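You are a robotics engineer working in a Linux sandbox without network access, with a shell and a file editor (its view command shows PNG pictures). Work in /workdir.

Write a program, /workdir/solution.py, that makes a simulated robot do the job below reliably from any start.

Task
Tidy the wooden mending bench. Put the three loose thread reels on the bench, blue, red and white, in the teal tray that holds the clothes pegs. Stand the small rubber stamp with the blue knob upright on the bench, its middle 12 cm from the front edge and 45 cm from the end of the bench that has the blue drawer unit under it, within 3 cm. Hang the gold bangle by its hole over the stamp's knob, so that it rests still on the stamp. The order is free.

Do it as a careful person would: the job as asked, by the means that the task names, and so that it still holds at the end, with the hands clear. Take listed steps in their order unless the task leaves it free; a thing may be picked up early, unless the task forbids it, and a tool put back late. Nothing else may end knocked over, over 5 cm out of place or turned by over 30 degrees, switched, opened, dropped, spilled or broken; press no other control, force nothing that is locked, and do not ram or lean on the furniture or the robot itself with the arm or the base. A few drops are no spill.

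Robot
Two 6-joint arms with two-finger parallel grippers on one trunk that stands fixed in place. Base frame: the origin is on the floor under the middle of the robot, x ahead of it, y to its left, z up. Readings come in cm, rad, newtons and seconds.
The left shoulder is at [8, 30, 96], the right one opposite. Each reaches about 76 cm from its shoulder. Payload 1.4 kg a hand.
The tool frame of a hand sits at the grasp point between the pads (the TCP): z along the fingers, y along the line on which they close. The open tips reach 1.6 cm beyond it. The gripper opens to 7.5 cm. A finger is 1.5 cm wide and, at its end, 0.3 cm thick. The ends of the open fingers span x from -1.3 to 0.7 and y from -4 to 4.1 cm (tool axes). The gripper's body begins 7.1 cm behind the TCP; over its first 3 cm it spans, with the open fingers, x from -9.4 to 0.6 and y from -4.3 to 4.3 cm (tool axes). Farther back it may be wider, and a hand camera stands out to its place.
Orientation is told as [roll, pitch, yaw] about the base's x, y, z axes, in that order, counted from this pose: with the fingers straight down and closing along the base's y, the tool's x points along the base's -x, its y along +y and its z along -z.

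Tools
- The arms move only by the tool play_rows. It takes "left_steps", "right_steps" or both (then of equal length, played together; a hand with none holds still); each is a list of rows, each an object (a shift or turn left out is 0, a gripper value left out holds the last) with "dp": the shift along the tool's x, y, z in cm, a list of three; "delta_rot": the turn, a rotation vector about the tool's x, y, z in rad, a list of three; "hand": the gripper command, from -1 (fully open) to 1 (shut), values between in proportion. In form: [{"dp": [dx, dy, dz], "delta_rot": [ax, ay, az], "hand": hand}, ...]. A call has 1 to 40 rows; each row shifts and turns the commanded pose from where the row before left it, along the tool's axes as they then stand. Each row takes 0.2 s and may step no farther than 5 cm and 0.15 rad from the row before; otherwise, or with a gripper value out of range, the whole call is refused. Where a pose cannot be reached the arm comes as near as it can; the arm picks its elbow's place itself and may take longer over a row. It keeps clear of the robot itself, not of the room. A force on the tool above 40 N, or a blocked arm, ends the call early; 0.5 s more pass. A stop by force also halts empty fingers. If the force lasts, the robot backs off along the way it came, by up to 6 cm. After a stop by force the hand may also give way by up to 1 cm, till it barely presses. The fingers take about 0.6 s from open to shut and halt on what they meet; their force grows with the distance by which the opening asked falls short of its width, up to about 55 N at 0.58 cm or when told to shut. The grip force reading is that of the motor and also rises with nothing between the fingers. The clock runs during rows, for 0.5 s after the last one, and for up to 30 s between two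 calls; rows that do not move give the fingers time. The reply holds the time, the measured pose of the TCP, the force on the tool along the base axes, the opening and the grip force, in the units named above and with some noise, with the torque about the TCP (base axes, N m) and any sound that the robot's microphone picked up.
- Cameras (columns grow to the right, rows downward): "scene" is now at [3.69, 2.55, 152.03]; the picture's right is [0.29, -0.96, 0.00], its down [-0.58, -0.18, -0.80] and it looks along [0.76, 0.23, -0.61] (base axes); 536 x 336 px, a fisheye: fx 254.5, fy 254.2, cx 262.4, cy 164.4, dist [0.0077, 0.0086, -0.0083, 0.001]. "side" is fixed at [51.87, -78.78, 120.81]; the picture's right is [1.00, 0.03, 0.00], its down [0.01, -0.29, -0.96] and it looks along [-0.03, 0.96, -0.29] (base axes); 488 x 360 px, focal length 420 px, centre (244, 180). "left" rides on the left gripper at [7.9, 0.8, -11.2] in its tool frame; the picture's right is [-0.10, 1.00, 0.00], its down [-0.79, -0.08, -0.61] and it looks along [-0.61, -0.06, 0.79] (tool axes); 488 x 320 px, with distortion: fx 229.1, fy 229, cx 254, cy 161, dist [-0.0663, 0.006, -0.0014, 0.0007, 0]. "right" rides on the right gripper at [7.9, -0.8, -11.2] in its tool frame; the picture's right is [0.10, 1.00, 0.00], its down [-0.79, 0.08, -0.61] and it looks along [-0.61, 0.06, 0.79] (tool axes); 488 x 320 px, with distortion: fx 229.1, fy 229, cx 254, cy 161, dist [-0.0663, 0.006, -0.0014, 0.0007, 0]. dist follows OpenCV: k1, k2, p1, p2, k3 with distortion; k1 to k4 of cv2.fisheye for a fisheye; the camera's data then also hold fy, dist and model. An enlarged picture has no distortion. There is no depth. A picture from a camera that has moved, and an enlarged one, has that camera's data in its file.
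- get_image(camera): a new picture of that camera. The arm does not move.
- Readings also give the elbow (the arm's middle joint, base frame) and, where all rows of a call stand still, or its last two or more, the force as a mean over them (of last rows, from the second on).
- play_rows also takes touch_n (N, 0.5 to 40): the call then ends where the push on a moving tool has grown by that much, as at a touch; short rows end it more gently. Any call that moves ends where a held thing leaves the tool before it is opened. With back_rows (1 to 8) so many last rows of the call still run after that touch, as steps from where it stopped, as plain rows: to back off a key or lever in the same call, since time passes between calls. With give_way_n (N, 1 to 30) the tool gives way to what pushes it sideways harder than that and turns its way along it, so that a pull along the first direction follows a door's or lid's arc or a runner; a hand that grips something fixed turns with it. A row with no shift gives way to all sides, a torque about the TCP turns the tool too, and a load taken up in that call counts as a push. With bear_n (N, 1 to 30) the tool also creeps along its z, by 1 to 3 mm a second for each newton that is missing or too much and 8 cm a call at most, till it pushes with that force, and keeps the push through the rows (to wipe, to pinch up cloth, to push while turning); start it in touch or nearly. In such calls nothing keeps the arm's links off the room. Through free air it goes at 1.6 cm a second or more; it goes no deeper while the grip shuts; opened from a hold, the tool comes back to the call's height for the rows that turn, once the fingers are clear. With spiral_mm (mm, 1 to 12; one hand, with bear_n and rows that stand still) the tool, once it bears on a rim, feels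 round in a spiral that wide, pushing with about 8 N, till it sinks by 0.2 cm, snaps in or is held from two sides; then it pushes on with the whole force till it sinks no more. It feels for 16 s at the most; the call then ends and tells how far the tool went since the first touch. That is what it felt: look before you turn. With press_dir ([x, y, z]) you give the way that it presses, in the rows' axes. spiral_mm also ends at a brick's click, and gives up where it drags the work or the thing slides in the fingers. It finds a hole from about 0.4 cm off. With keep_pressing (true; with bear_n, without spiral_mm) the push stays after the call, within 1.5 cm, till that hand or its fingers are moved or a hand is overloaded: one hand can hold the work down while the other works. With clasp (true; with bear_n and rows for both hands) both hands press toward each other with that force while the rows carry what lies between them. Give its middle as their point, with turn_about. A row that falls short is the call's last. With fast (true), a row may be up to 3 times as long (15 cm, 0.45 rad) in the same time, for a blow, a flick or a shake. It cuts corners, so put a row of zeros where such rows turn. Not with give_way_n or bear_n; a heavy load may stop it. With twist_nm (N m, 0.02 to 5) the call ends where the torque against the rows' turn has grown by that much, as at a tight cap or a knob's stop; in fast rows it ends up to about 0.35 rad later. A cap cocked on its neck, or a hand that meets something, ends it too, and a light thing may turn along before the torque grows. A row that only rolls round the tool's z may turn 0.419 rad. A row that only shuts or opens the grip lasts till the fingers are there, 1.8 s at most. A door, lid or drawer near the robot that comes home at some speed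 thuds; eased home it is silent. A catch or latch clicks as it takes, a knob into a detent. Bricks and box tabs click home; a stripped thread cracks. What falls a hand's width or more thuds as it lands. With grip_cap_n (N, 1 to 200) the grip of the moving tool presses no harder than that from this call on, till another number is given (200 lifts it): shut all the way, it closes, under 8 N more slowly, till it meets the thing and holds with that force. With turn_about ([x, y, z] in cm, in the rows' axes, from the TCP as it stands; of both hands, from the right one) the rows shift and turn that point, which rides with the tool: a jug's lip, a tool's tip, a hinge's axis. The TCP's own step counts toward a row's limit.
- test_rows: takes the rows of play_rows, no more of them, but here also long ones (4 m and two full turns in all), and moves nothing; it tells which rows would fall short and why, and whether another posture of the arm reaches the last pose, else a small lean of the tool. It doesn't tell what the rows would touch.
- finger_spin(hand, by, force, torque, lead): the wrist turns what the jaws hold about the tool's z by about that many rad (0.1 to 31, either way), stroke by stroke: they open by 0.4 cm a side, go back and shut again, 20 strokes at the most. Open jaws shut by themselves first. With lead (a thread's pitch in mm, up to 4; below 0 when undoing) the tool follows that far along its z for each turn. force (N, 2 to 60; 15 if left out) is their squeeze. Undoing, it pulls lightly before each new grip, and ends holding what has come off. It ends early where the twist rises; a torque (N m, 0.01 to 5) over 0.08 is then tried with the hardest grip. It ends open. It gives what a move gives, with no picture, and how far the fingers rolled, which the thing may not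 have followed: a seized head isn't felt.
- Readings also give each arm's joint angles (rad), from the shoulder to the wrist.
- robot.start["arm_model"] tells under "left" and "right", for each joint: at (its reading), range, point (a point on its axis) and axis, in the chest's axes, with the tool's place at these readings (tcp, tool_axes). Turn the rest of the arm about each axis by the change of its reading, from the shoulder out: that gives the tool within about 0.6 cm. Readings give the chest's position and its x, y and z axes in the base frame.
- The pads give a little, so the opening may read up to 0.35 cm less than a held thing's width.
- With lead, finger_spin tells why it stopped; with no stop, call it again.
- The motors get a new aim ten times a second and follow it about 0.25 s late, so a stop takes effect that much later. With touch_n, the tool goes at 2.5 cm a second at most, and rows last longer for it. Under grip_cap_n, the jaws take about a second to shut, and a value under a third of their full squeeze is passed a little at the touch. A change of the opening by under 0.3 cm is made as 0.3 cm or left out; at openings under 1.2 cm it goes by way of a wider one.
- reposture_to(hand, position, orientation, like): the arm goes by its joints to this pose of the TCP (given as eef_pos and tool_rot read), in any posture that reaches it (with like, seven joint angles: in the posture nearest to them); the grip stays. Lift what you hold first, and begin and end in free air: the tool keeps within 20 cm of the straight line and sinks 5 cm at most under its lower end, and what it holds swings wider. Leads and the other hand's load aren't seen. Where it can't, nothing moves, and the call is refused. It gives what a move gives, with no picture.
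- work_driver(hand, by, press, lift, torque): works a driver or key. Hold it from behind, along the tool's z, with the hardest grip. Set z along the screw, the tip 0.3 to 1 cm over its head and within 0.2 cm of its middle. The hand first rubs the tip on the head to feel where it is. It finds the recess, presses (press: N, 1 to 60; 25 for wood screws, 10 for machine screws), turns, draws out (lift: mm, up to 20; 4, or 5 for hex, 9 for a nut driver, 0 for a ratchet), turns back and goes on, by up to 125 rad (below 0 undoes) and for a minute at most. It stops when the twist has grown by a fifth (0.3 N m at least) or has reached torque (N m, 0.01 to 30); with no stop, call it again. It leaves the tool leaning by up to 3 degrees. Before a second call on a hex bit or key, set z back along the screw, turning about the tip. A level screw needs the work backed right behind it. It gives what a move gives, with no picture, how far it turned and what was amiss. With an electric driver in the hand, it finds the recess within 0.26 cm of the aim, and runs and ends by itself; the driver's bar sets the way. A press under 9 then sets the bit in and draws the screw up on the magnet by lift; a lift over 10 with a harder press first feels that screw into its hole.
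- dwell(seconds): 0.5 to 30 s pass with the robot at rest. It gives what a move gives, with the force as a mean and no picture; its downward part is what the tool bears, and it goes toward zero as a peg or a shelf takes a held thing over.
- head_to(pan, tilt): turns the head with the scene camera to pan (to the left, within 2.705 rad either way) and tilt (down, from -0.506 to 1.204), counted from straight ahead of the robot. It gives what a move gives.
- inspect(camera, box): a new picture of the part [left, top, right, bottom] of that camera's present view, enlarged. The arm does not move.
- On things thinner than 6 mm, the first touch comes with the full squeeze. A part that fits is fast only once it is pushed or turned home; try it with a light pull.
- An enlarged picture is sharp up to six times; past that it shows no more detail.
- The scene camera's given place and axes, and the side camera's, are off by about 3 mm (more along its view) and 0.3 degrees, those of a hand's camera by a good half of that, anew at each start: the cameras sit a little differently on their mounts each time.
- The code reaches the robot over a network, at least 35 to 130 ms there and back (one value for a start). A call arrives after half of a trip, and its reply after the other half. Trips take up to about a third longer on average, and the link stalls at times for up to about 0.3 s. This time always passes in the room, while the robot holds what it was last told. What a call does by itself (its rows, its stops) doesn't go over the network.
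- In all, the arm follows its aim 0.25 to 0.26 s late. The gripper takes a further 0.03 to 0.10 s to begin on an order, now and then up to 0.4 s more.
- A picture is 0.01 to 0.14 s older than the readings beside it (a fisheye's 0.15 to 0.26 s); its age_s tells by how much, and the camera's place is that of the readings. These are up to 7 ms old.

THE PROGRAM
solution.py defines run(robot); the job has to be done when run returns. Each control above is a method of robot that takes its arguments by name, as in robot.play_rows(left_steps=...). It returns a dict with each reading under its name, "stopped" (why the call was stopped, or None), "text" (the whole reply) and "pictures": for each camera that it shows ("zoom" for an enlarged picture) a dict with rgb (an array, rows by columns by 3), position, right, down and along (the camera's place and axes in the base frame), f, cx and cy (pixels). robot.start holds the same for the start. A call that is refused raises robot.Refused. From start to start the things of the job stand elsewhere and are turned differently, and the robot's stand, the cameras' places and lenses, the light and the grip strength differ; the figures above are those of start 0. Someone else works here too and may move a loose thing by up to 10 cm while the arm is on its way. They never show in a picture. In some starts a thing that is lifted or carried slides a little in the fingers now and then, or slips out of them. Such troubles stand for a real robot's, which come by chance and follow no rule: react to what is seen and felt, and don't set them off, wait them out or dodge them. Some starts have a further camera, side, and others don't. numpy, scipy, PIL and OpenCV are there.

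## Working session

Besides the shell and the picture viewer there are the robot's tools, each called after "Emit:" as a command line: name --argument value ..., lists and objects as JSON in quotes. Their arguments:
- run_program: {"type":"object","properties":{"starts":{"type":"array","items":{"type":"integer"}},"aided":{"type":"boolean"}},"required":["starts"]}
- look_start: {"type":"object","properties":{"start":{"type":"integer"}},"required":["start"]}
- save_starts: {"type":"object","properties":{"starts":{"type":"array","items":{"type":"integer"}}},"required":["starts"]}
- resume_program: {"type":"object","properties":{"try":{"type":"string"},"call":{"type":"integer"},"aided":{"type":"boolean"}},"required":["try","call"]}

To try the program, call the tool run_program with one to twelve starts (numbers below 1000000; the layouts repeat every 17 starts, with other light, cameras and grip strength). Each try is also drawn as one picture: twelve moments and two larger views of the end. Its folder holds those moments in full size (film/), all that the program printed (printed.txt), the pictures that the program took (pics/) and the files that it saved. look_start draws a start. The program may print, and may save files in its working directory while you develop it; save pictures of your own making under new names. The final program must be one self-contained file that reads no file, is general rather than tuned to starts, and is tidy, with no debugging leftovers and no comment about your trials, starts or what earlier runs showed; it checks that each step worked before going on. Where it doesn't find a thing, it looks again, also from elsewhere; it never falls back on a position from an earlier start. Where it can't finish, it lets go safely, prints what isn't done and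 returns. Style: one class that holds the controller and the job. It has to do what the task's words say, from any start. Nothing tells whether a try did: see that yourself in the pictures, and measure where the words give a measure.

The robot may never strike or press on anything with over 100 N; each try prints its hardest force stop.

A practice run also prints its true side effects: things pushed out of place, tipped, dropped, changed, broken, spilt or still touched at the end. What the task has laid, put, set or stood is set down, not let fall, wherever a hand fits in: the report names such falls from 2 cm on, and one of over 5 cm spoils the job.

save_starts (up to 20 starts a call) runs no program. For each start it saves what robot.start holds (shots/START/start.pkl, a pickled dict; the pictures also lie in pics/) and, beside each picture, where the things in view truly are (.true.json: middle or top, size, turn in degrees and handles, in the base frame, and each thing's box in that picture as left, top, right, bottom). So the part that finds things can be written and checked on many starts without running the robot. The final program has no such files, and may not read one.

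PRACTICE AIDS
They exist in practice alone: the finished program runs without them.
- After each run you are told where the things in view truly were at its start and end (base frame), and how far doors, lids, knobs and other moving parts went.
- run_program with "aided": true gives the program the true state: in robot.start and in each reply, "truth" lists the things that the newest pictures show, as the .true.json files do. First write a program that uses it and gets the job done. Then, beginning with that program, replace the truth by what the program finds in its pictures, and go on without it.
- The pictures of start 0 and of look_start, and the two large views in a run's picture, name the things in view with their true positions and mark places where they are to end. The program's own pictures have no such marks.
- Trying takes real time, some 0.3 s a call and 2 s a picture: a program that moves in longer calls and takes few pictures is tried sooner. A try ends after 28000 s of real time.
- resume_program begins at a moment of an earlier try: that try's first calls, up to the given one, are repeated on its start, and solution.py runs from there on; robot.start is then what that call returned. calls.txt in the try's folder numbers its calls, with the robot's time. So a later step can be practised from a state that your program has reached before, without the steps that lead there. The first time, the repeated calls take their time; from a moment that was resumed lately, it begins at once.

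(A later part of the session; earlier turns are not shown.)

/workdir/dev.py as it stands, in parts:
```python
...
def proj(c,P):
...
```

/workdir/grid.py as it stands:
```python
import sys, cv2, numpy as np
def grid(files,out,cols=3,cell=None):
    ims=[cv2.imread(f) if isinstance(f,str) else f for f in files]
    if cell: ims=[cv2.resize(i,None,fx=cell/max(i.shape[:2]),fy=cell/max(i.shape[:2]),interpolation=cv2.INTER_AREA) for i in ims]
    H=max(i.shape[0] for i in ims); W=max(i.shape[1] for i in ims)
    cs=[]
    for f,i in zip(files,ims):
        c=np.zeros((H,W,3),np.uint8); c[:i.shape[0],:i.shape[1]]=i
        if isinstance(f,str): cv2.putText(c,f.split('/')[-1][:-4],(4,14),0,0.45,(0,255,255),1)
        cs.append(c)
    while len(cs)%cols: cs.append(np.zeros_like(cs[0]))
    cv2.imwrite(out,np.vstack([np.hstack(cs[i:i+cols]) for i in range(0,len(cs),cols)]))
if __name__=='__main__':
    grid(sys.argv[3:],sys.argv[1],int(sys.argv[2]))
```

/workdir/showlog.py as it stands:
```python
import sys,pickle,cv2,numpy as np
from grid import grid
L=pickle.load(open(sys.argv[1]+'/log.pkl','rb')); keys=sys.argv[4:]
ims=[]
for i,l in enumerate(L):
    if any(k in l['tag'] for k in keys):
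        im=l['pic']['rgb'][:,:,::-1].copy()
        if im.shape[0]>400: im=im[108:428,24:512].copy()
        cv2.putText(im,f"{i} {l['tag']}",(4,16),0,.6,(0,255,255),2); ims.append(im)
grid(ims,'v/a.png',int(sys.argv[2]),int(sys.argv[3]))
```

```bash
cd /workdir && python showlog.py runs/008_start6 3 488 "reel hover" "reel at" && python - <<'E'
import pickle,numpy as np
L=pickle.load(open('runs/008_start6/log.pkl','rb'))
for i,l in enumerate(L): print(i,l['tag'],l['cam'],l['pic']['rgb'].shape,round(l['pic']['f'],1))
print(L[0]['truth'])
print({k:v for k,v in L[0]['pic'].items() if k!='rgb'})
print({k:v for k,v in L[8]['pic'].items() if k!='rgb'})
E
head -40 runs/008_start6/printed.txt
```

```text
0 all scene (336, 536, 3) 254.5
1 area scene (536, 536, 3) 631.2
2 edge scene (536, 536, 3) 681.5
3 self-inking stamp scene (536, 536, 3) 1435.9
4 bangle scene (536, 536, 3) 1372.7
5 thread reel scene (536, 536, 3) 1473.9
6 tray scene (536, 536, 3) 1411.1
7 reel hover right (321, 488, 3) 471.1
8 reel at right (321, 488, 3) 474.8
9 reel held right (321, 488, 3) 476.9
10 reel tray right (321, 488, 3) 314.1
11 reel hover right (321, 488, 3) 471.7
12 reel at right (321, 488, 3) 473.6
13 reel held right (321, 488, 3) 476.9
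14 reel tray right (321, 488, 3) 314.7
15 reel hover right (321, 488, 3) 470.6
16 reel at right (321, 488, 3) 476.8
17 reel held right (321, 488, 3) 476.8
18 reel tray right (321, 488, 3) 314.3
19 area2 scene (536, 536, 3) 631.2
20 stamp hover left (321, 488, 3) 467.3
21 stamp at left (321, 488, 3) 474.4
22 stamp held left (321, 488, 3) 391.5
23 area3 scene (536, 536, 3) 631.2
24 ring hover left (321, 488, 3) 458.6
25 ring at left (321, 488, 3) 467.6
26 ring touch left (321, 488, 3) 467.9
27 ring held left (321, 488, 3) 467.6
28 ring over left (321, 488, 3) 306.6
29 ring down left (321, 488, 3) 305.6
30 ring on left (321, 488, 3) 305.6
31 area4 scene (536, 536, 3) 631.2
32 done scene (536, 536, 3) 1447.8
[{'name': 'thread reel', 'centre': [46.4, -1.4, 88.0], 'size': [2.7, 2.7, 4.0], 'yaw': 73.0, 'tilt': 0, 'foot_top_z': [86.0, 90.0]}, {'name': 'teal peg tray', 'top': [50.0, -17.0, 86.4], 'size': [17.6, 10.6], 'yaw': -90.0}, {'name': 'thread reel', 'centre': [39.4, 13.8, 88.0], 'size': [2.7, 2.7, 4.0], 'yaw': -87.0, 'tilt': 0, 'foot_top_z': [86.0, 90.0]}, {'name': 'thread reel', 'centre': [58.1, -3.8, 88.0], 'size': [2.7, 2.7, 4.0], 'yaw': -100.0, 'tilt': 0, 'foot_top_z': [86.0, 90.0]}, {'name': 'self-inking stamp', 'centre': [58.7, 12.0, 89.8], 'size': [6.0, 3.2, 7.6], 'yaw': 179.0, 'tilt': 0, 'foot_top_z': [86.0, 93.6], 'handles': [[58.7, 12.0, 92.0]]}, {'name': 'mending bench', 'top': [58.0, -23.0, 86.0], 'size': [36.0, 150.0], 'yaw': -180.0}, {'name': 'bangle', 'centre': [50.6, 21.5, 86.5], 'size': [7.5, 7.6, 1.3], 'yaw': 120.0, 'tilt': 0, 'foot_top_z': [85.8, 87.2]}, {'name': 'soap end', 'centre': [49.0, -39.0, 86.5], 'size': [4.0, 2.6, 1.0], 'yaw': -90.0, 'tilt': 0, 'foot_top_z': [86.0, 87.0]}, {'name': 'soap end', 'centre': [49.0, -33.0, 86.5], 'size': [4.0, 2.6, 1.0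], 'yaw': -150.0, 'tilt': 0, 'foot_top_z': [86.0, 87.0]}, {'name': 'denim pocket', 'centre': [51.7, 36.7, 86.1], 'corners': [[58.4, 29.3, 86.1], [59.1, 44.0, 86.1], [45.4, 44.4, 86.1], [44.6, 29.7, 86.1]], 'top_z': 86.1, 'own_corners': [[59.1, 44.0, 86.1], [45.4, 44.4, 86.1], [44.6, 29.7, 86.1], [58.4, 29.3, 86.1]], 'lies_open': 1.0}, {'name': 'peg jaw', 'centre': [46.1, -21.8, 86.9], 'handles': [[45.7, -18.5, 86.9]], 'moves': 'turns', 'axis': [0.0, 0.0, -1.0], 'pivot': [46.6, -21.5, 86.9], 'now': -0.0, 'shut_open': [0.0, 20.0]}, {'name': 'soap end', 'centre': [55.0, -39.0, 86.5], 'size': [4.0, 2.6, 1.0], 'yaw': -120.0, 'tilt': 0, 'foot_top_z': [86.0, 87.0]}, {'name': 'clothes peg', 'centre': [47.1, -21.5, 86.9], 'size': [7.2, 0.9, 1.0], 'yaw': -90.0, 'tilt': 0, 'foot_top_z': [86.4, 87.4]}, {'name': 'soap end', 'centre': [55.0, -33.0, 86.5], 'size': [4.0, 2.6, 1.0], 'yaw': -180.0, 'tilt': 0, 'foot_top_z': [86.0, 87.0]}, {'name': 'peg jaw', 'centre': [49.6, -21.8, 86.9], 'handles': [[49.2, -18.5, 86.9]], 'moves': 'turns', 'axis': [0.0, 0.0, -1.0], 'pivot': [50.1, -21.5, 86.9], 'now': -0.0, 'shut_open': [0.0, 20.0]}, {'name': 'clothes peg', 'centre': [50.6, -21.5, 86.9], 'size': [7.2, 0.9, 1.0], 'yaw': -90.0, 'tilt': 0, 'foot_top_z': [86.4, 87.4]}]
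{'position': array([2.9300e+00, 1.0000e-02, 1.4998e+02]), 'right': array([ 0.0014, -1.    ,  0.    ]), 'down': array([-0.7853, -0.0011, -0.6191]), 'along': array([ 0.6191,  0.0009, -0.7853]), 'f': 254.5, 'cx': 262.4, 'cy': 164.4, 'fy': 254.2, 'dist': array([ 0.0077,  0.0086, -0.0083,  0.001 ]), 'model': 'fisheye', 'age_s': 0.221}
{'position': array([37.02, -8.8 , 92.44]), 'right': array([-0.6461,  0.7624, -0.0353]), 'down': array([0.1271, 0.1531, 0.9801]), 'along': array([ 0.7526,  0.6288, -0.1958]), 'f': 474.8, 'cx': 255.4, 'cy': 240.0, 'age_s': 0.042}
   l [39.6 30.1 98.5] err [-0.14  0.01 -0.64] [ 0.     0.015 -0.   ]  F [-3.4, 0.2, -3.4] w 7.5 0.1 
   l [ 25.  42. 105.] err [0.17 0.17 0.03] [ 0.008 -0.001 -0.001]  F [2.9, -1.2, 0.1] w 7.5 0.1 
   r [ 30.9 -30.   98.4] err [-0.18  0.02 -0.38] [-0.     0.012  0.   ]  F [-1.0, 0.4, -3.0] w 7.5 0.0 
   r [ 25. -45. 105.] err [-0.05  0.12 -0.27] [0.006 0.016 0.   ]  F [0.6, 0.8, -2.0] w 7.5 0.1 
   r [ 33. -25. 100.] err [0.08 0.17 0.32] [ 0.009 -0.006 -0.001]  F [-1.3, -1.0, -2.2] w 7.5 0.0 
REEL [46.4 -1.4 88. ] 0.52
  over r [44.  -3.1 97.8] err [-0.04 -0.22  0.31] [ 0.01  -0.015 -0.009]  F [-5.7, -4.8, -3.0] w 4.99 0.1 
  hover r [44.8 -2.6 93.3] err [-0.1  -0.    0.79] [ 0.008 -0.011 -0.005]  F [-0.2, -0.8, 1.5] w 4.99 0.1 
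  hover r [44.8 -2.6 93.3] err [ 0.    0.01 -0.03] [ 0.007 -0.011 -0.005]  F [-0.8, -0.3, 2.5] w 4.99 0.1 
  at r [46.4 -1.4 88.8] err [0.75 0.57 3.44] [ 0.053 -0.065 -0.005]  F [-6.6, -4.8, 6.8] w 4.99 0.0 
  at r [46.4 -1.4 88.8] err [2.22 2.07 3.32] [ 0.14  -0.163  0.005]  F [0.5, -1.3, 14.9] w 4.99 0.0 
  at r [46.4 -1.4 88.8] err [0.91 1.13 0.42] [ 0.138 -0.142  0.011] stopped in row 3 (right hand): the force on the tool passed its limit at 177 N (the readings are from after the stop); the commanded pose is now the measured one F [0.3, 0.5, 1.1] w 4.99 0.1 ['stops so far: 1, the hardest at 177 N', 'stopped in row 3 (right hand): the force on the tool passed its limit at 177 N (the readings are from after the stop); the commanded pose is now the measured one']
  grip 0 -> 0.0 11.2 None [47.14, -0.45, 89.0]
  lift r [46.4 -1.4 95.8] err [-0.19 -0.26 -0.28] [-0.01   0.01  -0.001]  F [-8.9, -6.4, -3.3] w 0.0 11.1 ['stops so far: 1, the hardest at 177 N']
  carry r [ 53.5 -10.7  95.2] err [-0.29  0.09  0.07] [-0.015  0.005  0.005]  F [0.0, 0.3, 0.8] w 0.0 10.7 ['stops so far: 1, the hardest at 177 N']
  down r [ 53.5 -10.7  92.2] err [-0.31 -0.07 -0.05] [-0.019  0.015  0.   ]  F [5.6, 2.3, 3.2] w 0.0 10.9 ['stops so far: 1, the hardest at 177 N']
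  touch r [ 53.5 -10.7  89.9] err [-0.23 -0.15  0.2 ] [-0.017  0.008 -0.002]  F [3.0, 2.1, 2.4] w 0.0 10.5 ['stops so far: 1, the hardest at 177 N']
  grip 4.2 -> 4.22 0.1 None [53.27, -10.86, 89.96]
  up r [ 53.5 -10.7  98.2] err [-0.28 -0.08 -0.16] [-0.017  0.008  0.001]  F [-9.5, -4.1, -3.8] w 4.22 0.0 ['stops so far: 1, the hardest at 177 N']
REEL [39.4 13.8 88. ] 0.52
  over r [37.6 11.4 97.8] err [-0.07 -0.4  -0.37] [-0.012  0.011 -0.009]  F [-5.0, -7.3, -2.9] w 5.02 0.0 ['stops so far: 1, the hardest at 177 N']
  hover r [38.2 12.2 93.3] err [-0.04 -0.29  0.08] [-0.012  0.011 -0.009]  F [-2.8, -4.1, 0.5] w 5.02 0.0 ['stops so far: 1, the hardest at 177 N']
  at r [39.4 13.8 88.8] err [0.25 0.65 3.37] [ 0.061 -0.029  0.002]  F [-7.6, -9.1, 5.4] w 5.02 0.1 ['stops so far: 1, the hardest at 177 N']
  at r [39.4 13.8 88.8] err [1.16 1.83 3.22] [ 0.149 -0.09   0.002]  F [-1.3, -2.1, 14.2] w 5.02 0.1 ['stops so far: 1, the hardest at 177 N']
  at r [39.4 13.8 88.8] err [0.85 1.53 0.82] [ 0.204 -0.127  0.005]  F [-0.4, -1.5, 7.4] w 5.02 0.1 ['stops so far: 1, the hardest at 177 N']
  grip 0 -> 0.0 13.2 None [39.07, 15.66, 88.75]
  lift r [39.4 13.8 95.8] err [-0.47 -0.03 -0.47] [-0.005  0.014  0.   ]  F [-10.3, -12.2, -5.5] w 0.0 13.5 ['stops so far: 1, the hardest at 177 N']
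  carry r [ 50.  -19.7  95.2] err [-0.21 -0.19 -0.81] [-0.026  0.028 -0.004]  F [-1.2, 0.5, -0.8] w 0.0 14.0 ['stops so far: 1, the hardest at 177 N']
  down r [ 50.  -19.7  92.2] err [-0.39 -0.2  -0.31] [-0.026  0.021 -0.005]  F [5.4, 0.8, 1.1] w 0.0 13.8 ['stops so far: 1, the hardest at 177 N']
  touch r [ 50.  -19.7  89.9] err [-0.28 -0.29  0.29] [-0.02   0.007 -0.006]  F [3.3, 1.8, 1.9] w 0.0 13.6 ['stops so far: 1, the hardest at 177 N']
  grip 4.2 -> 4.15 0.0 None [49.69, -19.99, 90.15]
  up r [ 50.  -19.7  98.2] err [-0.28 -0.28 -1.22] [-0.026  0.03  -0.006]  F [0.2, -0.4, -2.0] w 4.15 0.1 ['stops so far: 1, the hardest at 177 N']
REEL [58.1 -3.8 88. ] 0.6400000000000001
  over r [55.4 -5.1 97.8] err [ 0.01 -0.18 -0.13] [-0.013  0.001 -0.01 ]  F [-10.7, -5.8, -4.2] w 4.96 0.1 ['stops so far: 1, the hardest at 177 N']
  hover r [56.3 -4.7 93.3] err [-0.31 -0.28  0.11] [-0.015  0.006 -0.01 ]  F [1.1, 0.4, 3.0] w 4.96 0.0 ['stops so far: 1, the hardest at 177 N']
  at r [58.1 -3.8 88.8] err [-0.44 -0.5   0.14] [-0.018  0.01  -0.01 ]  F [-4.3, -1.9, 1.3] w 4.96 0.0 ['stops so far: 1, the hardest at 177 N']
  at r [58.1 -3.8 88.8] err [-0.22 -0.22  0.13] [-0.021  0.016 -0.008]  F [-7.5, -4.2, 1.0] w 4.96 0.1 ['stops so far: 1, the hardest at 177 N']
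  at r [58.1 -3.8 88.8] err [-0.04 -0.1   0.12] [-0.022  0.018 -0.006]  F [-8.4, -3.9, 0.8] w 4.96 0.1 ['stops so far: 1, the hardest at 177 N']
  grip 0 -> 2.6 16.9 None [58.66, -3.43, 88.96]
  lift r [58.1 -3.8 95.8] err [-0.53 -0.32  0.11] [-0.013  0.001 -0.006]  F [-12.8, -5.9, -3.6] w 2.6 16.5 ['stops so far: 1, the hardest at 177 N']
```

View /workdir/v/a.png

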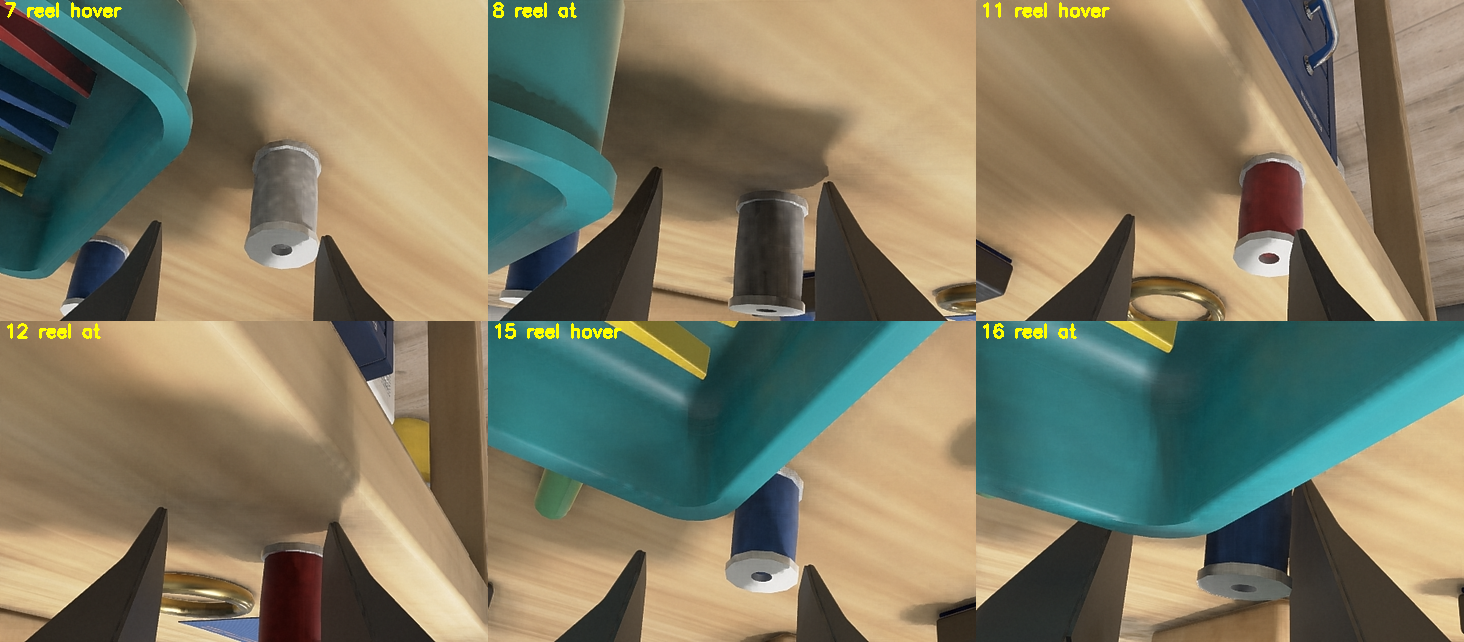

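```bash
cd /workdir && python showlog.py runs/008_start4 3 488 "stamp hover" "stamp held" "ring hover" "ring touch" "ring held" "ring over" "ring down" "ring on" "reel tray"; python - <<'E'
import pickle,cv2
from grid import grid
ims=[]
for k in (1,4,9):
    L=pickle.load(open(f'runs/008_start{k}/log.pkl','rb'))
    ims.append(L[0]['pic']['rgb'][:,:,::-1].copy())
for k in (1,4,9):
    L=pickle.load(open(f'runs/008_start{k}/log.pkl','rb'))
    ims.append(L[1]['pic']['rgb'][100:436,:,::-1].copy())
grid(ims,'v/b.png',3)
E
```

```text
(no output)
```

View /workdir/v/a.png

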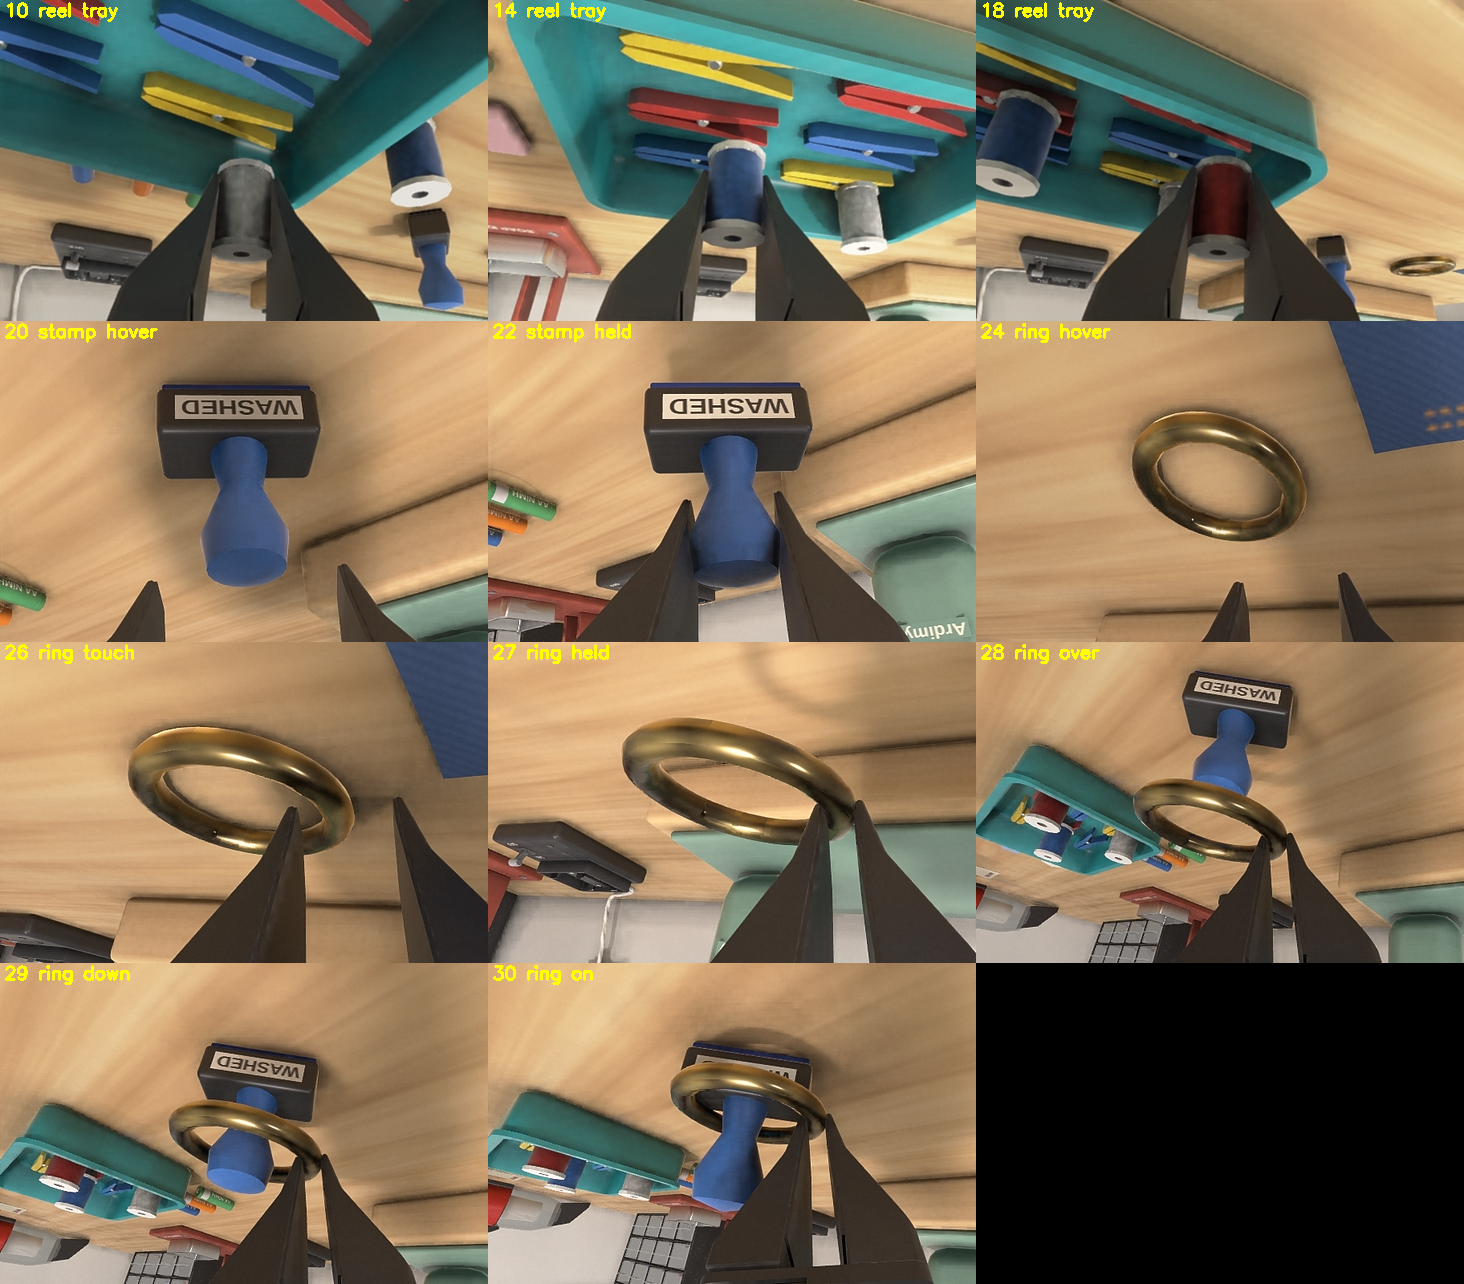

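View /workdir/v/b.png

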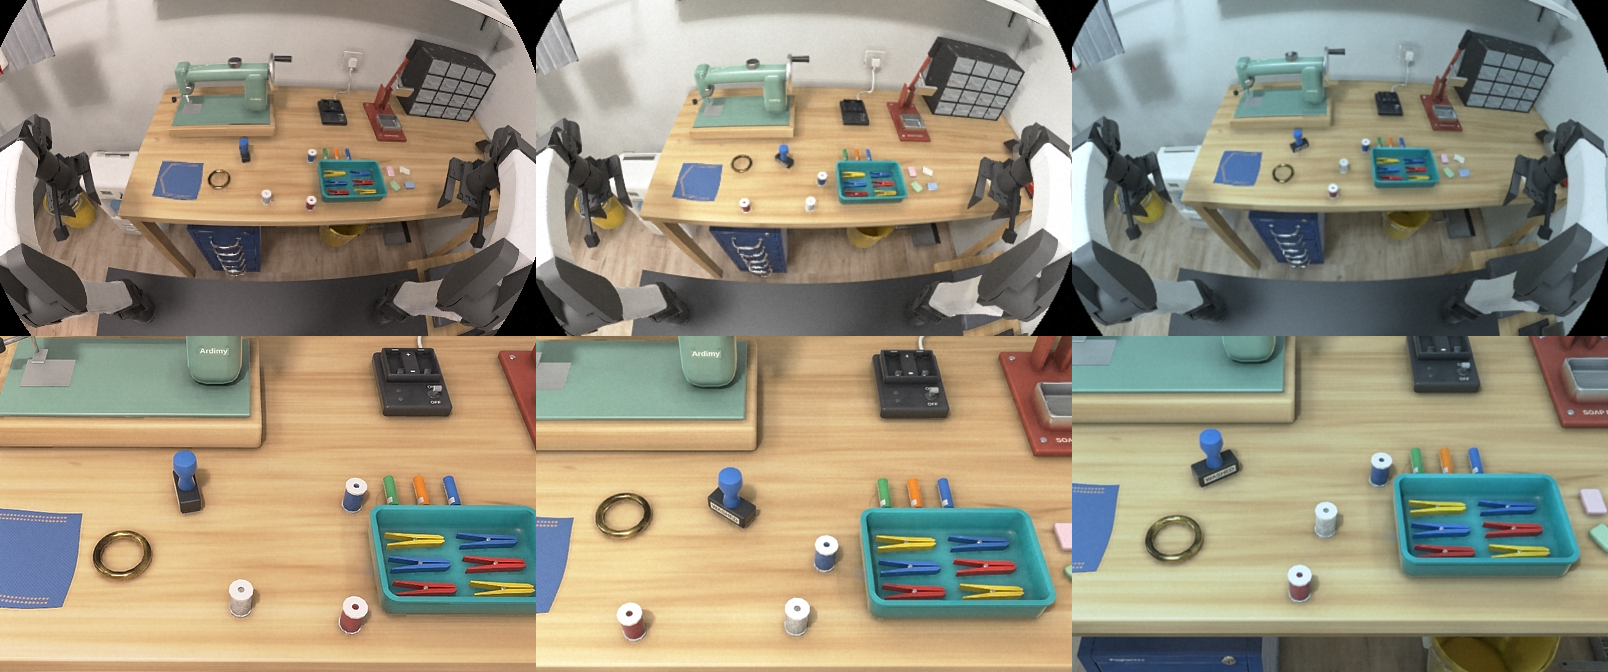

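```bash
cd /workdir && grep -n "short\|reach" runs/008_start5/printed.txt | head -3 | cut -c1-700; cat > c1.py <<'E'
import pickle,cv2,numpy as np
from grid import grid
def rel(rgb):
    L=np.log(cv2.GaussianBlur(rgb.astype(np.float32),(0,0),1.0)+8)
    F=np.dstack([L[...,0]-L[...,1],L[...,2]-L[...,1],L.mean(2)])
    f=F[::3,::3].reshape(-1,3); f=f[(f[:,0]>-.1)&(f[:,0]<.45)&(f[:,1]>-.65)&(f[:,1]<-.14)&(f[:,2]>4.2)]
    m=np.median(f,0)
    for s in(.1,.06,.06): m=np.median(f[np.abs(f[:,:2]-m[:2]).max(1)<s],0)
    return F-m,m
if __name__=='__main__':
  np.set_printoptions(precision=2,suppress=True)
  for k in (1,2,4,5,6,9):
    L=pickle.load(open(f'runs/008_start{k}/log.pkl','rb'))
    print(k,[ (i,L[i]['cam'][0],rel(L[i]['pic']['rgb'])[1]) for i in (0,1,5,7,10,15,20,24)])
  import matplotlib; matplotlib.use('Agg'); import matplotlib.pyplot as plt
  fig,ax=plt.subplots(2,3,figsize=(16,10))
  for j,(tags,cam) in enumerate([(('reel','stamp','bangle','tray'),'scene'),(('reel hover','reel held'),'right'),(('stamp hover','ring hover','ring held'),'left')]):
    X=[];C=[]
    for k in (1,2,4,5,6,9):
      for l in pickle.load(open(f'runs/008_start{k}/log.pkl','rb')):
        if l['cam']==cam and any(t in l['tag'] for t in tags):
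            im=l['pic']['rgb']; F,m=rel(im); h,w=im.shape[:2]; s=(slice(h//2-110,h//2+110,3),slice(w//2-90,w//2+90,3))
            g=cv2.morphologyEx(F,cv2.MORPH_GRADIENT,np.ones((3,3))).max(2)[s]<.25
            X.append(F[s][g]); C.append(im[s][g]/255)
    X=np.vstack(X);C=np.vstack(C); i=np.random.permutation(len(X))[:60000]
    for a,(u,v) in zip(ax[:,j],((0,1),(2,1))): a.scatter(X[i,u],X[i,v],c=C[i],s=2); a.set_facecolor('#c8f'); a.grid(); a.set_ylim(-.9,1.3)
    ax[0,j].set_xlim(-1.5,1.4); ax[1,j].set_xlim(-2.2,.5)
  plt.tight_layout(); plt.savefig('v/a.png',dpi=90)
E
python c1.py
```

```text
1 [(0, 's', array([ 0.23, -0.3 ,  4.99], dtype=float32)), (1, 's', array([ 0.2 , -0.31,  5.15], dtype=float32)), (5, 's', array([ 0.21, -0.31,  5.16], dtype=float32)), (7, 'r', array([ 0.19, -0.31,  5.07], dtype=float32)), (10, 'r', array([ 0.18, -0.31,  5.18], dtype=float32)), (15, 'r', array([ 0.19, -0.3 ,  5.12], dtype=float32)), (20, 'l', array([ 0.19, -0.32,  4.99], dtype=float32)), (24, 'l', array([ 0.19, -0.32,  5.06], dtype=float32))]
2 [(0, 's', array([ 0.1 , -0.22,  5.02], dtype=float32)), (1, 's', array([ 0.09, -0.23,  5.2 ], dtype=float32)), (5, 's', array([ 0.1 , -0.23,  5.13], dtype=float32)), (7, 'r', array([ 0.15, -0.29,  5.2 ], dtype=float32)), (10, 'r', array([ 0.14, -0.29,  5.28], dtype=float32)), (15, 'r', array([ 0.16, -0.29,  5.01], dtype=float32)), (20, 'l', array([ 0.13, -0.26,  5.05], dtype=float32)), (24, 'l', array([ 0.13, -0.26,  5.13], dtype=float32))]
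4 [(0, 's', array([ 0.17, -0.29,  5.16], dtype=float32)), (1, 's', array([ 0.17, -0.3 ,  5.18], dtype=float32)), (5, 's', array([ 0.18, -0.3 ,  5.14], dtype=float32)), (7, 'r', array([ 0.19, -0.31,  4.97], dtype=float32)), (10, 'r', array([ 0.19, -0.32,  5.07], dtype=float32)), (15, 'r', array([ 0.2 , -0.32,  4.86], dtype=float32)), (20, 'l', array([ 0.22, -0.31,  5.07], dtype=float32)), (24, 'l', array([ 0.22, -0.32,  5.  ], dtype=float32))]
5 [(0, 's', array([ 0.1 , -0.25,  5.01], dtype=float32)), (1, 's', array([ 0.09, -0.26,  5.13], dtype=float32)), (5, 's', array([ 0.1 , -0.25,  5.01], dtype=float32)), (7, 'r', array([ 0.11, -0.28,  4.97], dtype=float32)), (10, 'r', array([ 0.11, -0.28,  5.19], dtype=float32)), (15, 'r', array([ 0.12, -0.28,  5.13], dtype=float32)), (20, 'l', array([ 0.15, -0.29,  4.92], dtype=float32)), (24, 'l', array([ 0.14, -0.3 ,  4.86], dtype=float32))]
6 [(0, 's', array([ 0.18, -0.28,  5.1 ], dtype=float32)), (1, 's', array([ 0.16, -0.29,  5.24], dtype=float32)), (5, 's', array([ 0.17, -0.29,  5.21], dtype=float32)), (7, 'r', array([ 0.15, -0.27,  5.11], dtype=float32)), (10, 'r', array([ 0.15, -0.28,  5.16], dtype=float32)), (15, 'r', array([ 0.16, -0.27,  5.15], dtype=float32)), (20, 'l', array([ 0.16, -0.28,  5.03], dtype=float32)), (24, 'l', array([ 0.16, -0.28,  5.03], dtype=float32))]
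9 [(0, 's', array([ 0.04, -0.22,  4.99], dtype=float32)), (1, 's', array([ 0.04, -0.22,  5.13], dtype=float32)), (5, 's', array([ 0.05, -0.22,  5.08], dtype=float32)), (7, 'r', array([ 0.07, -0.23,  4.89], dtype=float32)), (10, 'r', array([ 0.07, -0.23,  5.05], dtype=float32)), (15, 'r', array([ 0.07, -0.22,  5.13], dtype=float32)), (20, 'l', array([ 0.17, -0.29,  4.9 ], dtype=float32)), (24, 'l', array([ 0.17, -0.29,  5.08], dtype=float32))]Traceback (most recent call last):
  File "/workdir/c1.py", line 15, in <module>
    import matplotlib; matplotlib.use('Agg'); import matplotlib.pyplot as plt
    ^^^^^^^^^^^^^^^^^
ModuleNotFoundError: No module named 'matplotlib'
```

```bash
cd /workdir && cat > c2.py <<'E'
from c1 import *
out=[[],[]]
for j,(tags,cam) in enumerate([(('reel','stamp','bangle','tray'),'scene'),(('reel hover','reel held'),'right'),(('stamp hover','ring hover','ring held'),'left')]):
    X=[];C=[]
    for k in (1,2,4,5,6,9):
      for l in pickle.load(open(f'runs/008_start{k}/log.pkl','rb')):
        if l['cam']==cam and any(t in l['tag'] for t in tags):
            im=l['pic']['rgb']; F,m=rel(im); h,w=im.shape[:2]; s=(slice(h//2-110,h//2+110,2),slice(w//2-90,w//2+90,2))
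            g=cv2.morphologyEx(F,cv2.MORPH_GRADIENT,np.ones((3,3))).max(2)[s]<.2
            X.append(F[s][g]); C.append(im[s][g])
    X=np.vstack(X);C=np.vstack(C); i=np.random.permutation(len(X)); X=X[i];C=C[i]
    for r,(u,x0) in enumerate(((0,-1.5),(2,-2.3))):
        im=np.full((440,560,3),(255,140,220),np.uint8)
        for t in np.arange(-2.5,2,.5):
            x=int((t-x0)*200); y=int((1.3-t)*200)
            cv2.line(im,(x,0),(x,440),(200,100,170)); cv2.line(im,(0,y),(560,y),(200,100,170)); cv2.putText(im,str(t),(x+2,435),0,.4,(0,0,0)); cv2.putText(im,str(t),(2,y-2),0,.4,(0,0,0))
        x=np.clip(((X[:,u]-x0)*200).astype(int),0,559); y=np.clip(((1.3-X[:,1])*200).astype(int),0,439); im[y,x]=C[:,::-1]; out[r].append(im)
grid(out[0]+out[1],'v/a.png',3)
E
python c2.py; grep -n -i "fell\|not reach\|near as\|could" runs/008_start5/printed.txt | head -3 | cut -c1-900
```

```text
(no output)
```

View /workdir/v/a.png

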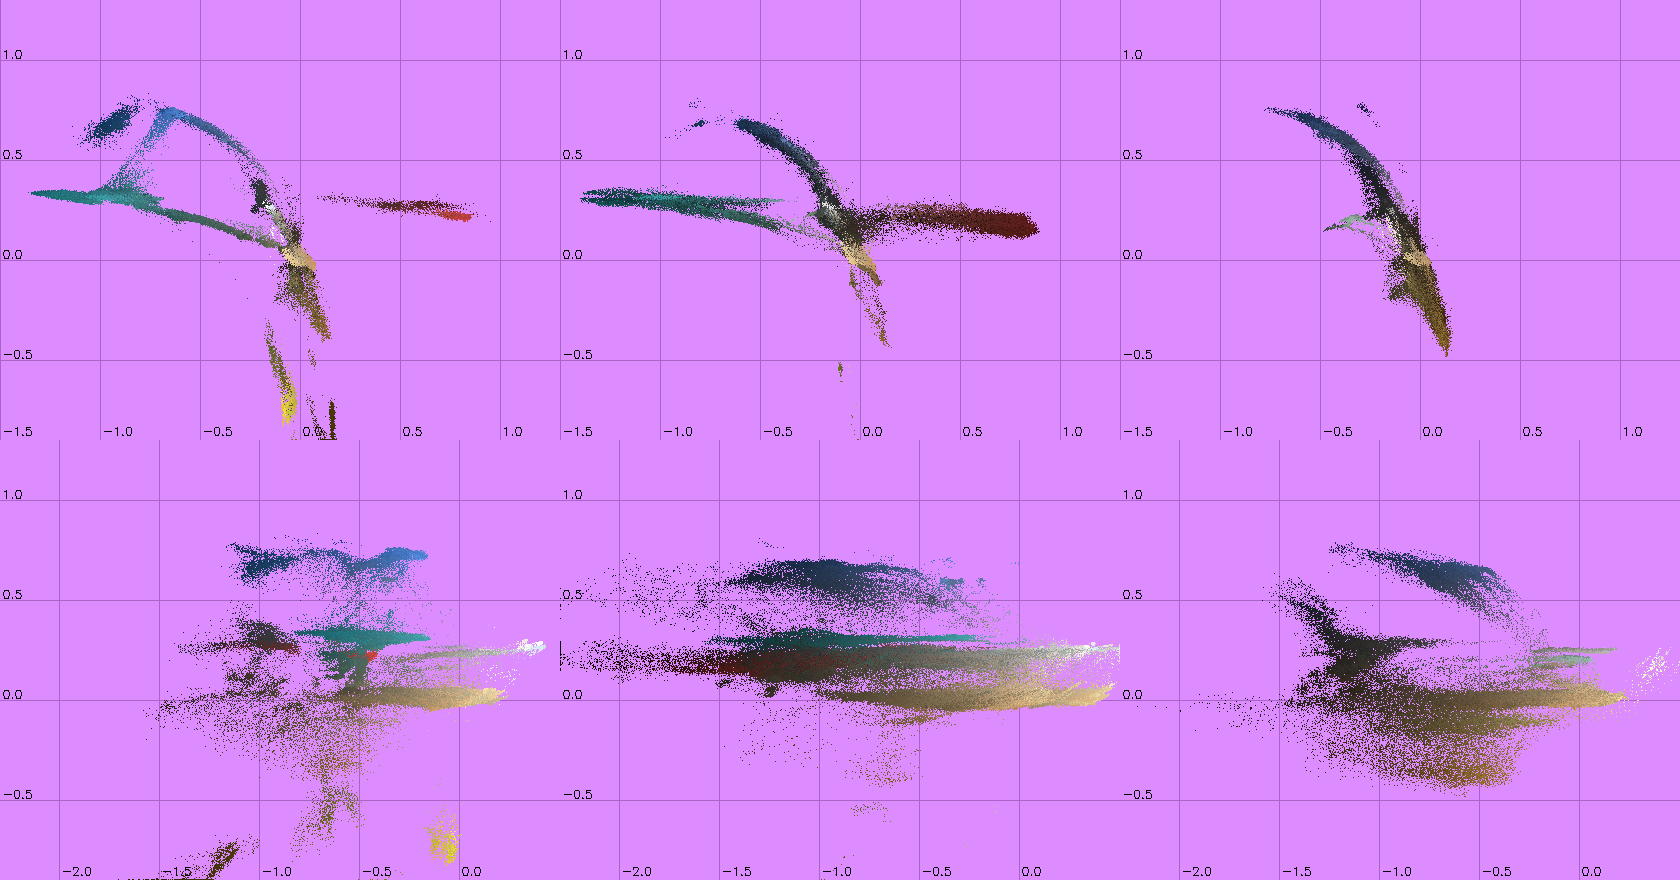

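```bash
cd /workdir && tail -n +1 runs/008_start5/printed.txt | grep -v "\] w [0-9.]* [0-9.]* $" | cut -c1-600 | sed -n 1,12p; cat > c3.py <<'E'
from c1 import *
from dev import proj
out=[]
np.set_printoptions(precision=2,suppress=True,linewidth=200)
for k in (1,5,9):
    L=pickle.load(open(f'runs/008_start{k}/log.pkl','rb'))
    b=[t for t in L[0]['truth'] if 'bench' in t['name']]; tr=[t for t in L[0]['truth'] if 'tray' in t['name']][0]['top']; print(b,tr)
    c=L[0]['pic']; xs=np.arange(100,15,-.25); ys=np.arange(85,-125,-.25); X,Y=np.meshgrid(xs,ys,indexing='ij')
    u=(proj(c,np.c_[X.ravel(),Y.ravel(),np.full(X.size,86)])-.5).reshape(*X.shape,2).astype(np.float32)
    im=cv2.remap(c['rgb'],u[...,0],u[...,1],cv2.INTER_LINEAR)[...,::-1].copy()
    fx,ly=tr[0]-12,tr[1]+72
    cv2.line(im,(0,int((100-fx)*4)),(30,int((100-fx)*4)),(0,0,255)); cv2.line(im,(int((85-ly)*4),0),(int((85-ly)*4),30),(0,0,255)); out.append(im)
    F,m=rel(im[...,::-1]); w=np.clip(1-np.maximum(np.abs(F[...,1]),np.abs(F[...,0])*.7)/.12,0,1); out.append(np.dstack([(w*255).astype(np.uint8)]*3))
    i=int((100-fx)*4); print(np.median(F[i-6:i+14,250:500],1).T)
grid(out,'v/a.png',2)
E
python c3.py
```

```text
REEL [ 39.3 -16.8  88. ] 0.52
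  grip 0 -> 2.45 15.6 None [39.24, -16.68, 88.58]
  grip 4.2 -> 4.23 0.0 None [53.68, -15.62, 90.0]
REEL [47.6 -0.3 88. ] 0.52
  grip 0 -> 2.52 15.3 None [47.79, -0.3, 88.81]
  grip 4.2 -> 4.22 0.1 None [50.12, -24.64, 90.06]
REEL [46.9 13.4 88. ] 0.6800000000000002
  grip 0 -> 2.47 15.5 None [47.18, 13.61, 88.92]
  grip 4.2 -> 4.15 0.0 None [46.44, -15.57, 90.13]
[(' reel', [53.7, -15.7, 89.4], 0), (' reel', [46.2, -16.0, 89.4], 0), (' reel', [50.0, -24.6, 89.4], 0), ('stamp', [57.3, 1.6, 89.8], 0), ('angle', [61.2, 13.0, 86.5], 0)]
STAMP [57.3  1.6 89.8] 0.6800000000000002
  grip 0 -> 3.08 16.2 None [57.71, 1.39, 92.01]
[{'name': 'mending bench', 'top': [53.0, -33.0, 86.0], 'size': [36.0, 150.0], 'yaw': -180.0}] [45.0, -27.0, 86.4]
[[-0.04 -0.05 -0.05 -0.04 -0.02 -0.   -0.   -0.01 -0.02 -0.02 -0.    0.01 -0.01 -0.03 -0.06 -0.06 -0.06 -0.05 -0.03 -0.02]
 [ 0.01  0.02  0.02  0.02  0.01  0.    0.01  0.02  0.03  0.03  0.02  0.03  0.07  0.11  0.14  0.15  0.15  0.14  0.13  0.12]
 [ 0.25  0.26  0.25  0.18  0.08 -0.01 -0.05 -0.08 -0.16 -0.34 -0.61 -0.87 -0.93 -0.94 -0.91 -0.86 -0.84 -0.83 -0.82 -0.8 ]]
[{'name': 'mending bench', 'top': [58.0, -28.0, 86.0], 'size': [36.0, 150.0], 'yaw': -180.0}] [50.0, -22.0, 86.4]
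[[-0.01 -0.02 -0.03 -0.04 -0.04 -0.05 -0.05 -0.04 -0.03 -0.01 -0.01 -0.   -0.   -0.01 -0.01 -0.01 -0.    0.   -0.   -0.01]
 [-0.01 -0.01 -0.    0.    0.01  0.01  0.02  0.03  0.02  0.01  0.01  0.01  0.02  0.03  0.03  0.02  0.01  0.03  0.05  0.06]
 [ 0.13  0.15  0.18  0.19  0.2   0.21  0.22  0.18  0.1  -0.01 -0.07 -0.09 -0.08 -0.1  -0.18 -0.35 -0.59 -0.82 -0.94 -0.95]]
[{'name': 'mending bench', 'top': [58.0, -28.0, 86.0], 'size': [36.0, 150.0], 'yaw': -180.0}] [50.0, -22.0, 86.4]
[[-0.   -0.01 -0.01 -0.01 -0.01 -0.01 -0.01 -0.01 -0.01 -0.01 -0.01 -0.01 -0.   -0.    0.    0.   -0.   -0.   -0.   -0.  ]
 [ 0.    0.01  0.01  0.02  0.02  0.01  0.01  0.02  0.02  0.02  0.02  0.02  0.02  0.02  0.03  0.04  0.05  0.06  0.06  0.07]
 [ 0.2   0.21  0.22  0.21  0.17  0.1   0.03 -0.   -0.01 -0.03 -0.08 -0.17 -0.31 -0.52 -0.7  -0.86 -0.93 -0.93 -0.93 -0.92]]
```

View /workdir/v/a.png

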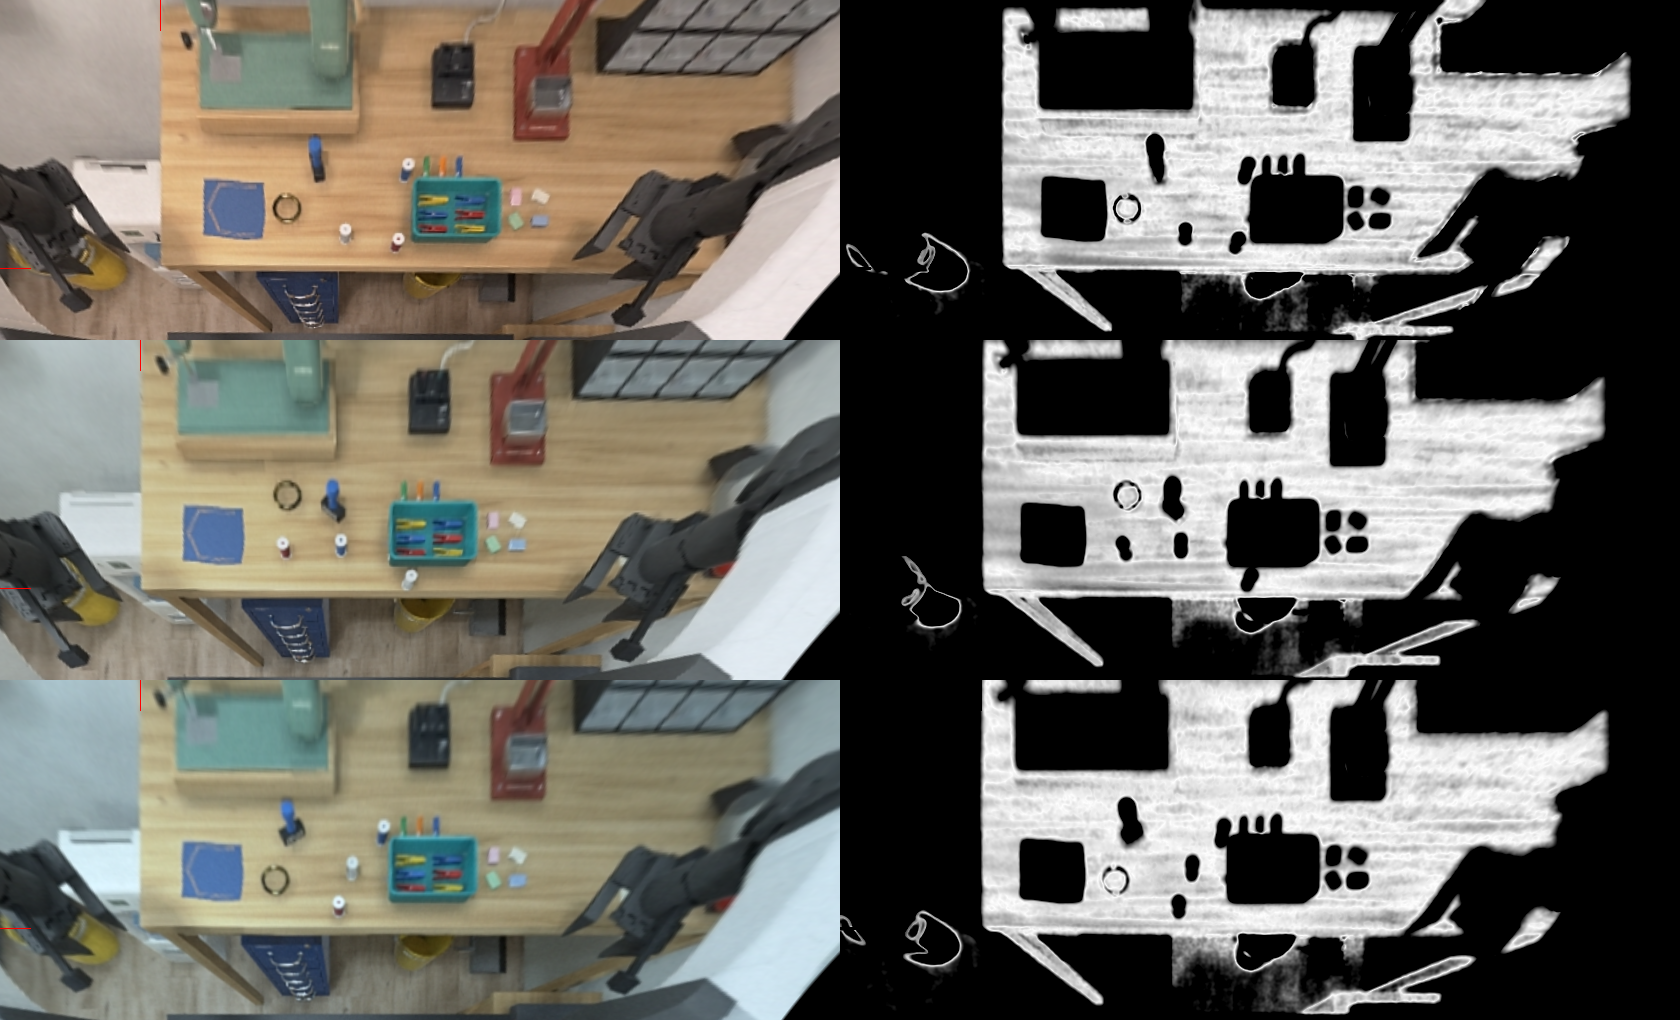

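```bash
cd /workdir && sed -n '/STAMP/,$p' runs/008_start5/printed.txt | cut -c1-420 | sed -n 6,16p; python - <<'E'
import pickle,json,glob,numpy as np
s=pickle.load(open('shots/0/start.pkl','rb'))
print([k for k in s]); m=s['arm_model']['left']; print({k:np.round(v,2).tolist() for k,v in m.items()})
for k in list(range(11))+[12,13,14,15]:
    T={}
    for f in glob.glob(f'shots/{k}/pics/*.true.json'):
        J=json.load(open(f)); J=J['things'] if isinstance(J,dict) else J
        for t in J:
            if any(n in t['name'] for n in('reel','stamp','bangle','peg tray')): T[(t['name'][-5:],tuple((t.get('centre') or t.get('top'))[:2]))]=t.get('yaw')
    print(k,' '.join(f"{n}{p}"+(f"@{y:.0f}" if n=='stamp' else '') for (n,p),y in sorted(T.items())))
E
```

```text
  at l [57.3  1.6 91.7] err [0.05 0.1  0.12] [0.004 0.004 0.006]  F [-12.9, 5.7, -2.8] w 5.51 0.0 
  grip 0 -> 3.08 16.2 None [57.71, 1.39, 92.01]
  lift l [57.3  1.6 95.7] err [-0.3   0.27 -1.25] [0.015 0.02  0.005]  F [-2.9, 3.0, -2.7] w 3.08 15.7 
  carry l [50.   5.  94.7] err [ 0.21  0.26 -0.55] [0.011 0.011 0.007]  F [9.0, -4.6, 0.6] w 3.08 16.1 
  touch l [50.   5.  91.1] err [0.18 0.07 0.79] [-0.002 -0.01   0.004]  F [3.6, -1.0, 4.8] w 3.08 15.8 
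  touch l [50.   5.  91.1] err [ 0.68 -0.19  0.71] [-0.016 -0.038  0.006]  F [2.9, -0.1, 5.7] w 3.08 16.2 
  grip 5.5 -> 5.47 0.0 None [50.42, 4.92, 91.41]
  up l [ 50.    5.  100.7] err [ 0.05  0.26 -0.88] [0.012 0.01  0.004]  F [-4.9, 2.8, -5.0] w 5.47 0.0 
   l [ 25.  42. 105.] err [-0.27 -0.12 -0.09] [-0.002 -0.001  0.005]  F [0.1, -3.2, -3.2] w 5.47 0.0 
[(' reel', [53.7, -15.7, 89.4], 0), (' reel', [46.2, -16.0, 89.4], 0), (' reel', [50.0, -24.6, 89.4], 0), ('stamp', [49.7, 5.1, 89.8], 0), ('angle', [61.2, 13.0, 86.5], 0)]
RING [61.2 13.  86.5] 0.56 [61.40887047 16.56579099 88.52858627]
['stopped', 'text', 'clock', 'left_eef_pos', 'left_tool_rot', 'left_force', 'left_wrist_torque', 'left_grip_width', 'left_grasp_force', 'left_joint angles', 'left_elbow', 'right_eef_pos', 'right_tool_rot', 'right_force', 'right_wrist_torque', 'right_grip_width', 'right_grasp_force', 'right_joint angles', 'right_elbow', 'chest position', 'chest axes', 'head pan, tilt', 'pictures', 'arm_model']Traceback (most recent call last):
  File "<stdin>", line 3, in <module>
    return _wrapfunc(a, 'round', decimals=decimals, out=out)
    return _wrapit(obj, method, *args, **kwds)
    result = getattr(arr, method)(*args, **kwds)
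numpy._core._exceptions._UFuncOutputCastingError: Cannot cast ufunc 'multiply' output from dtype('float64') to dtype('bool') with casting rule 'same_kind'
```

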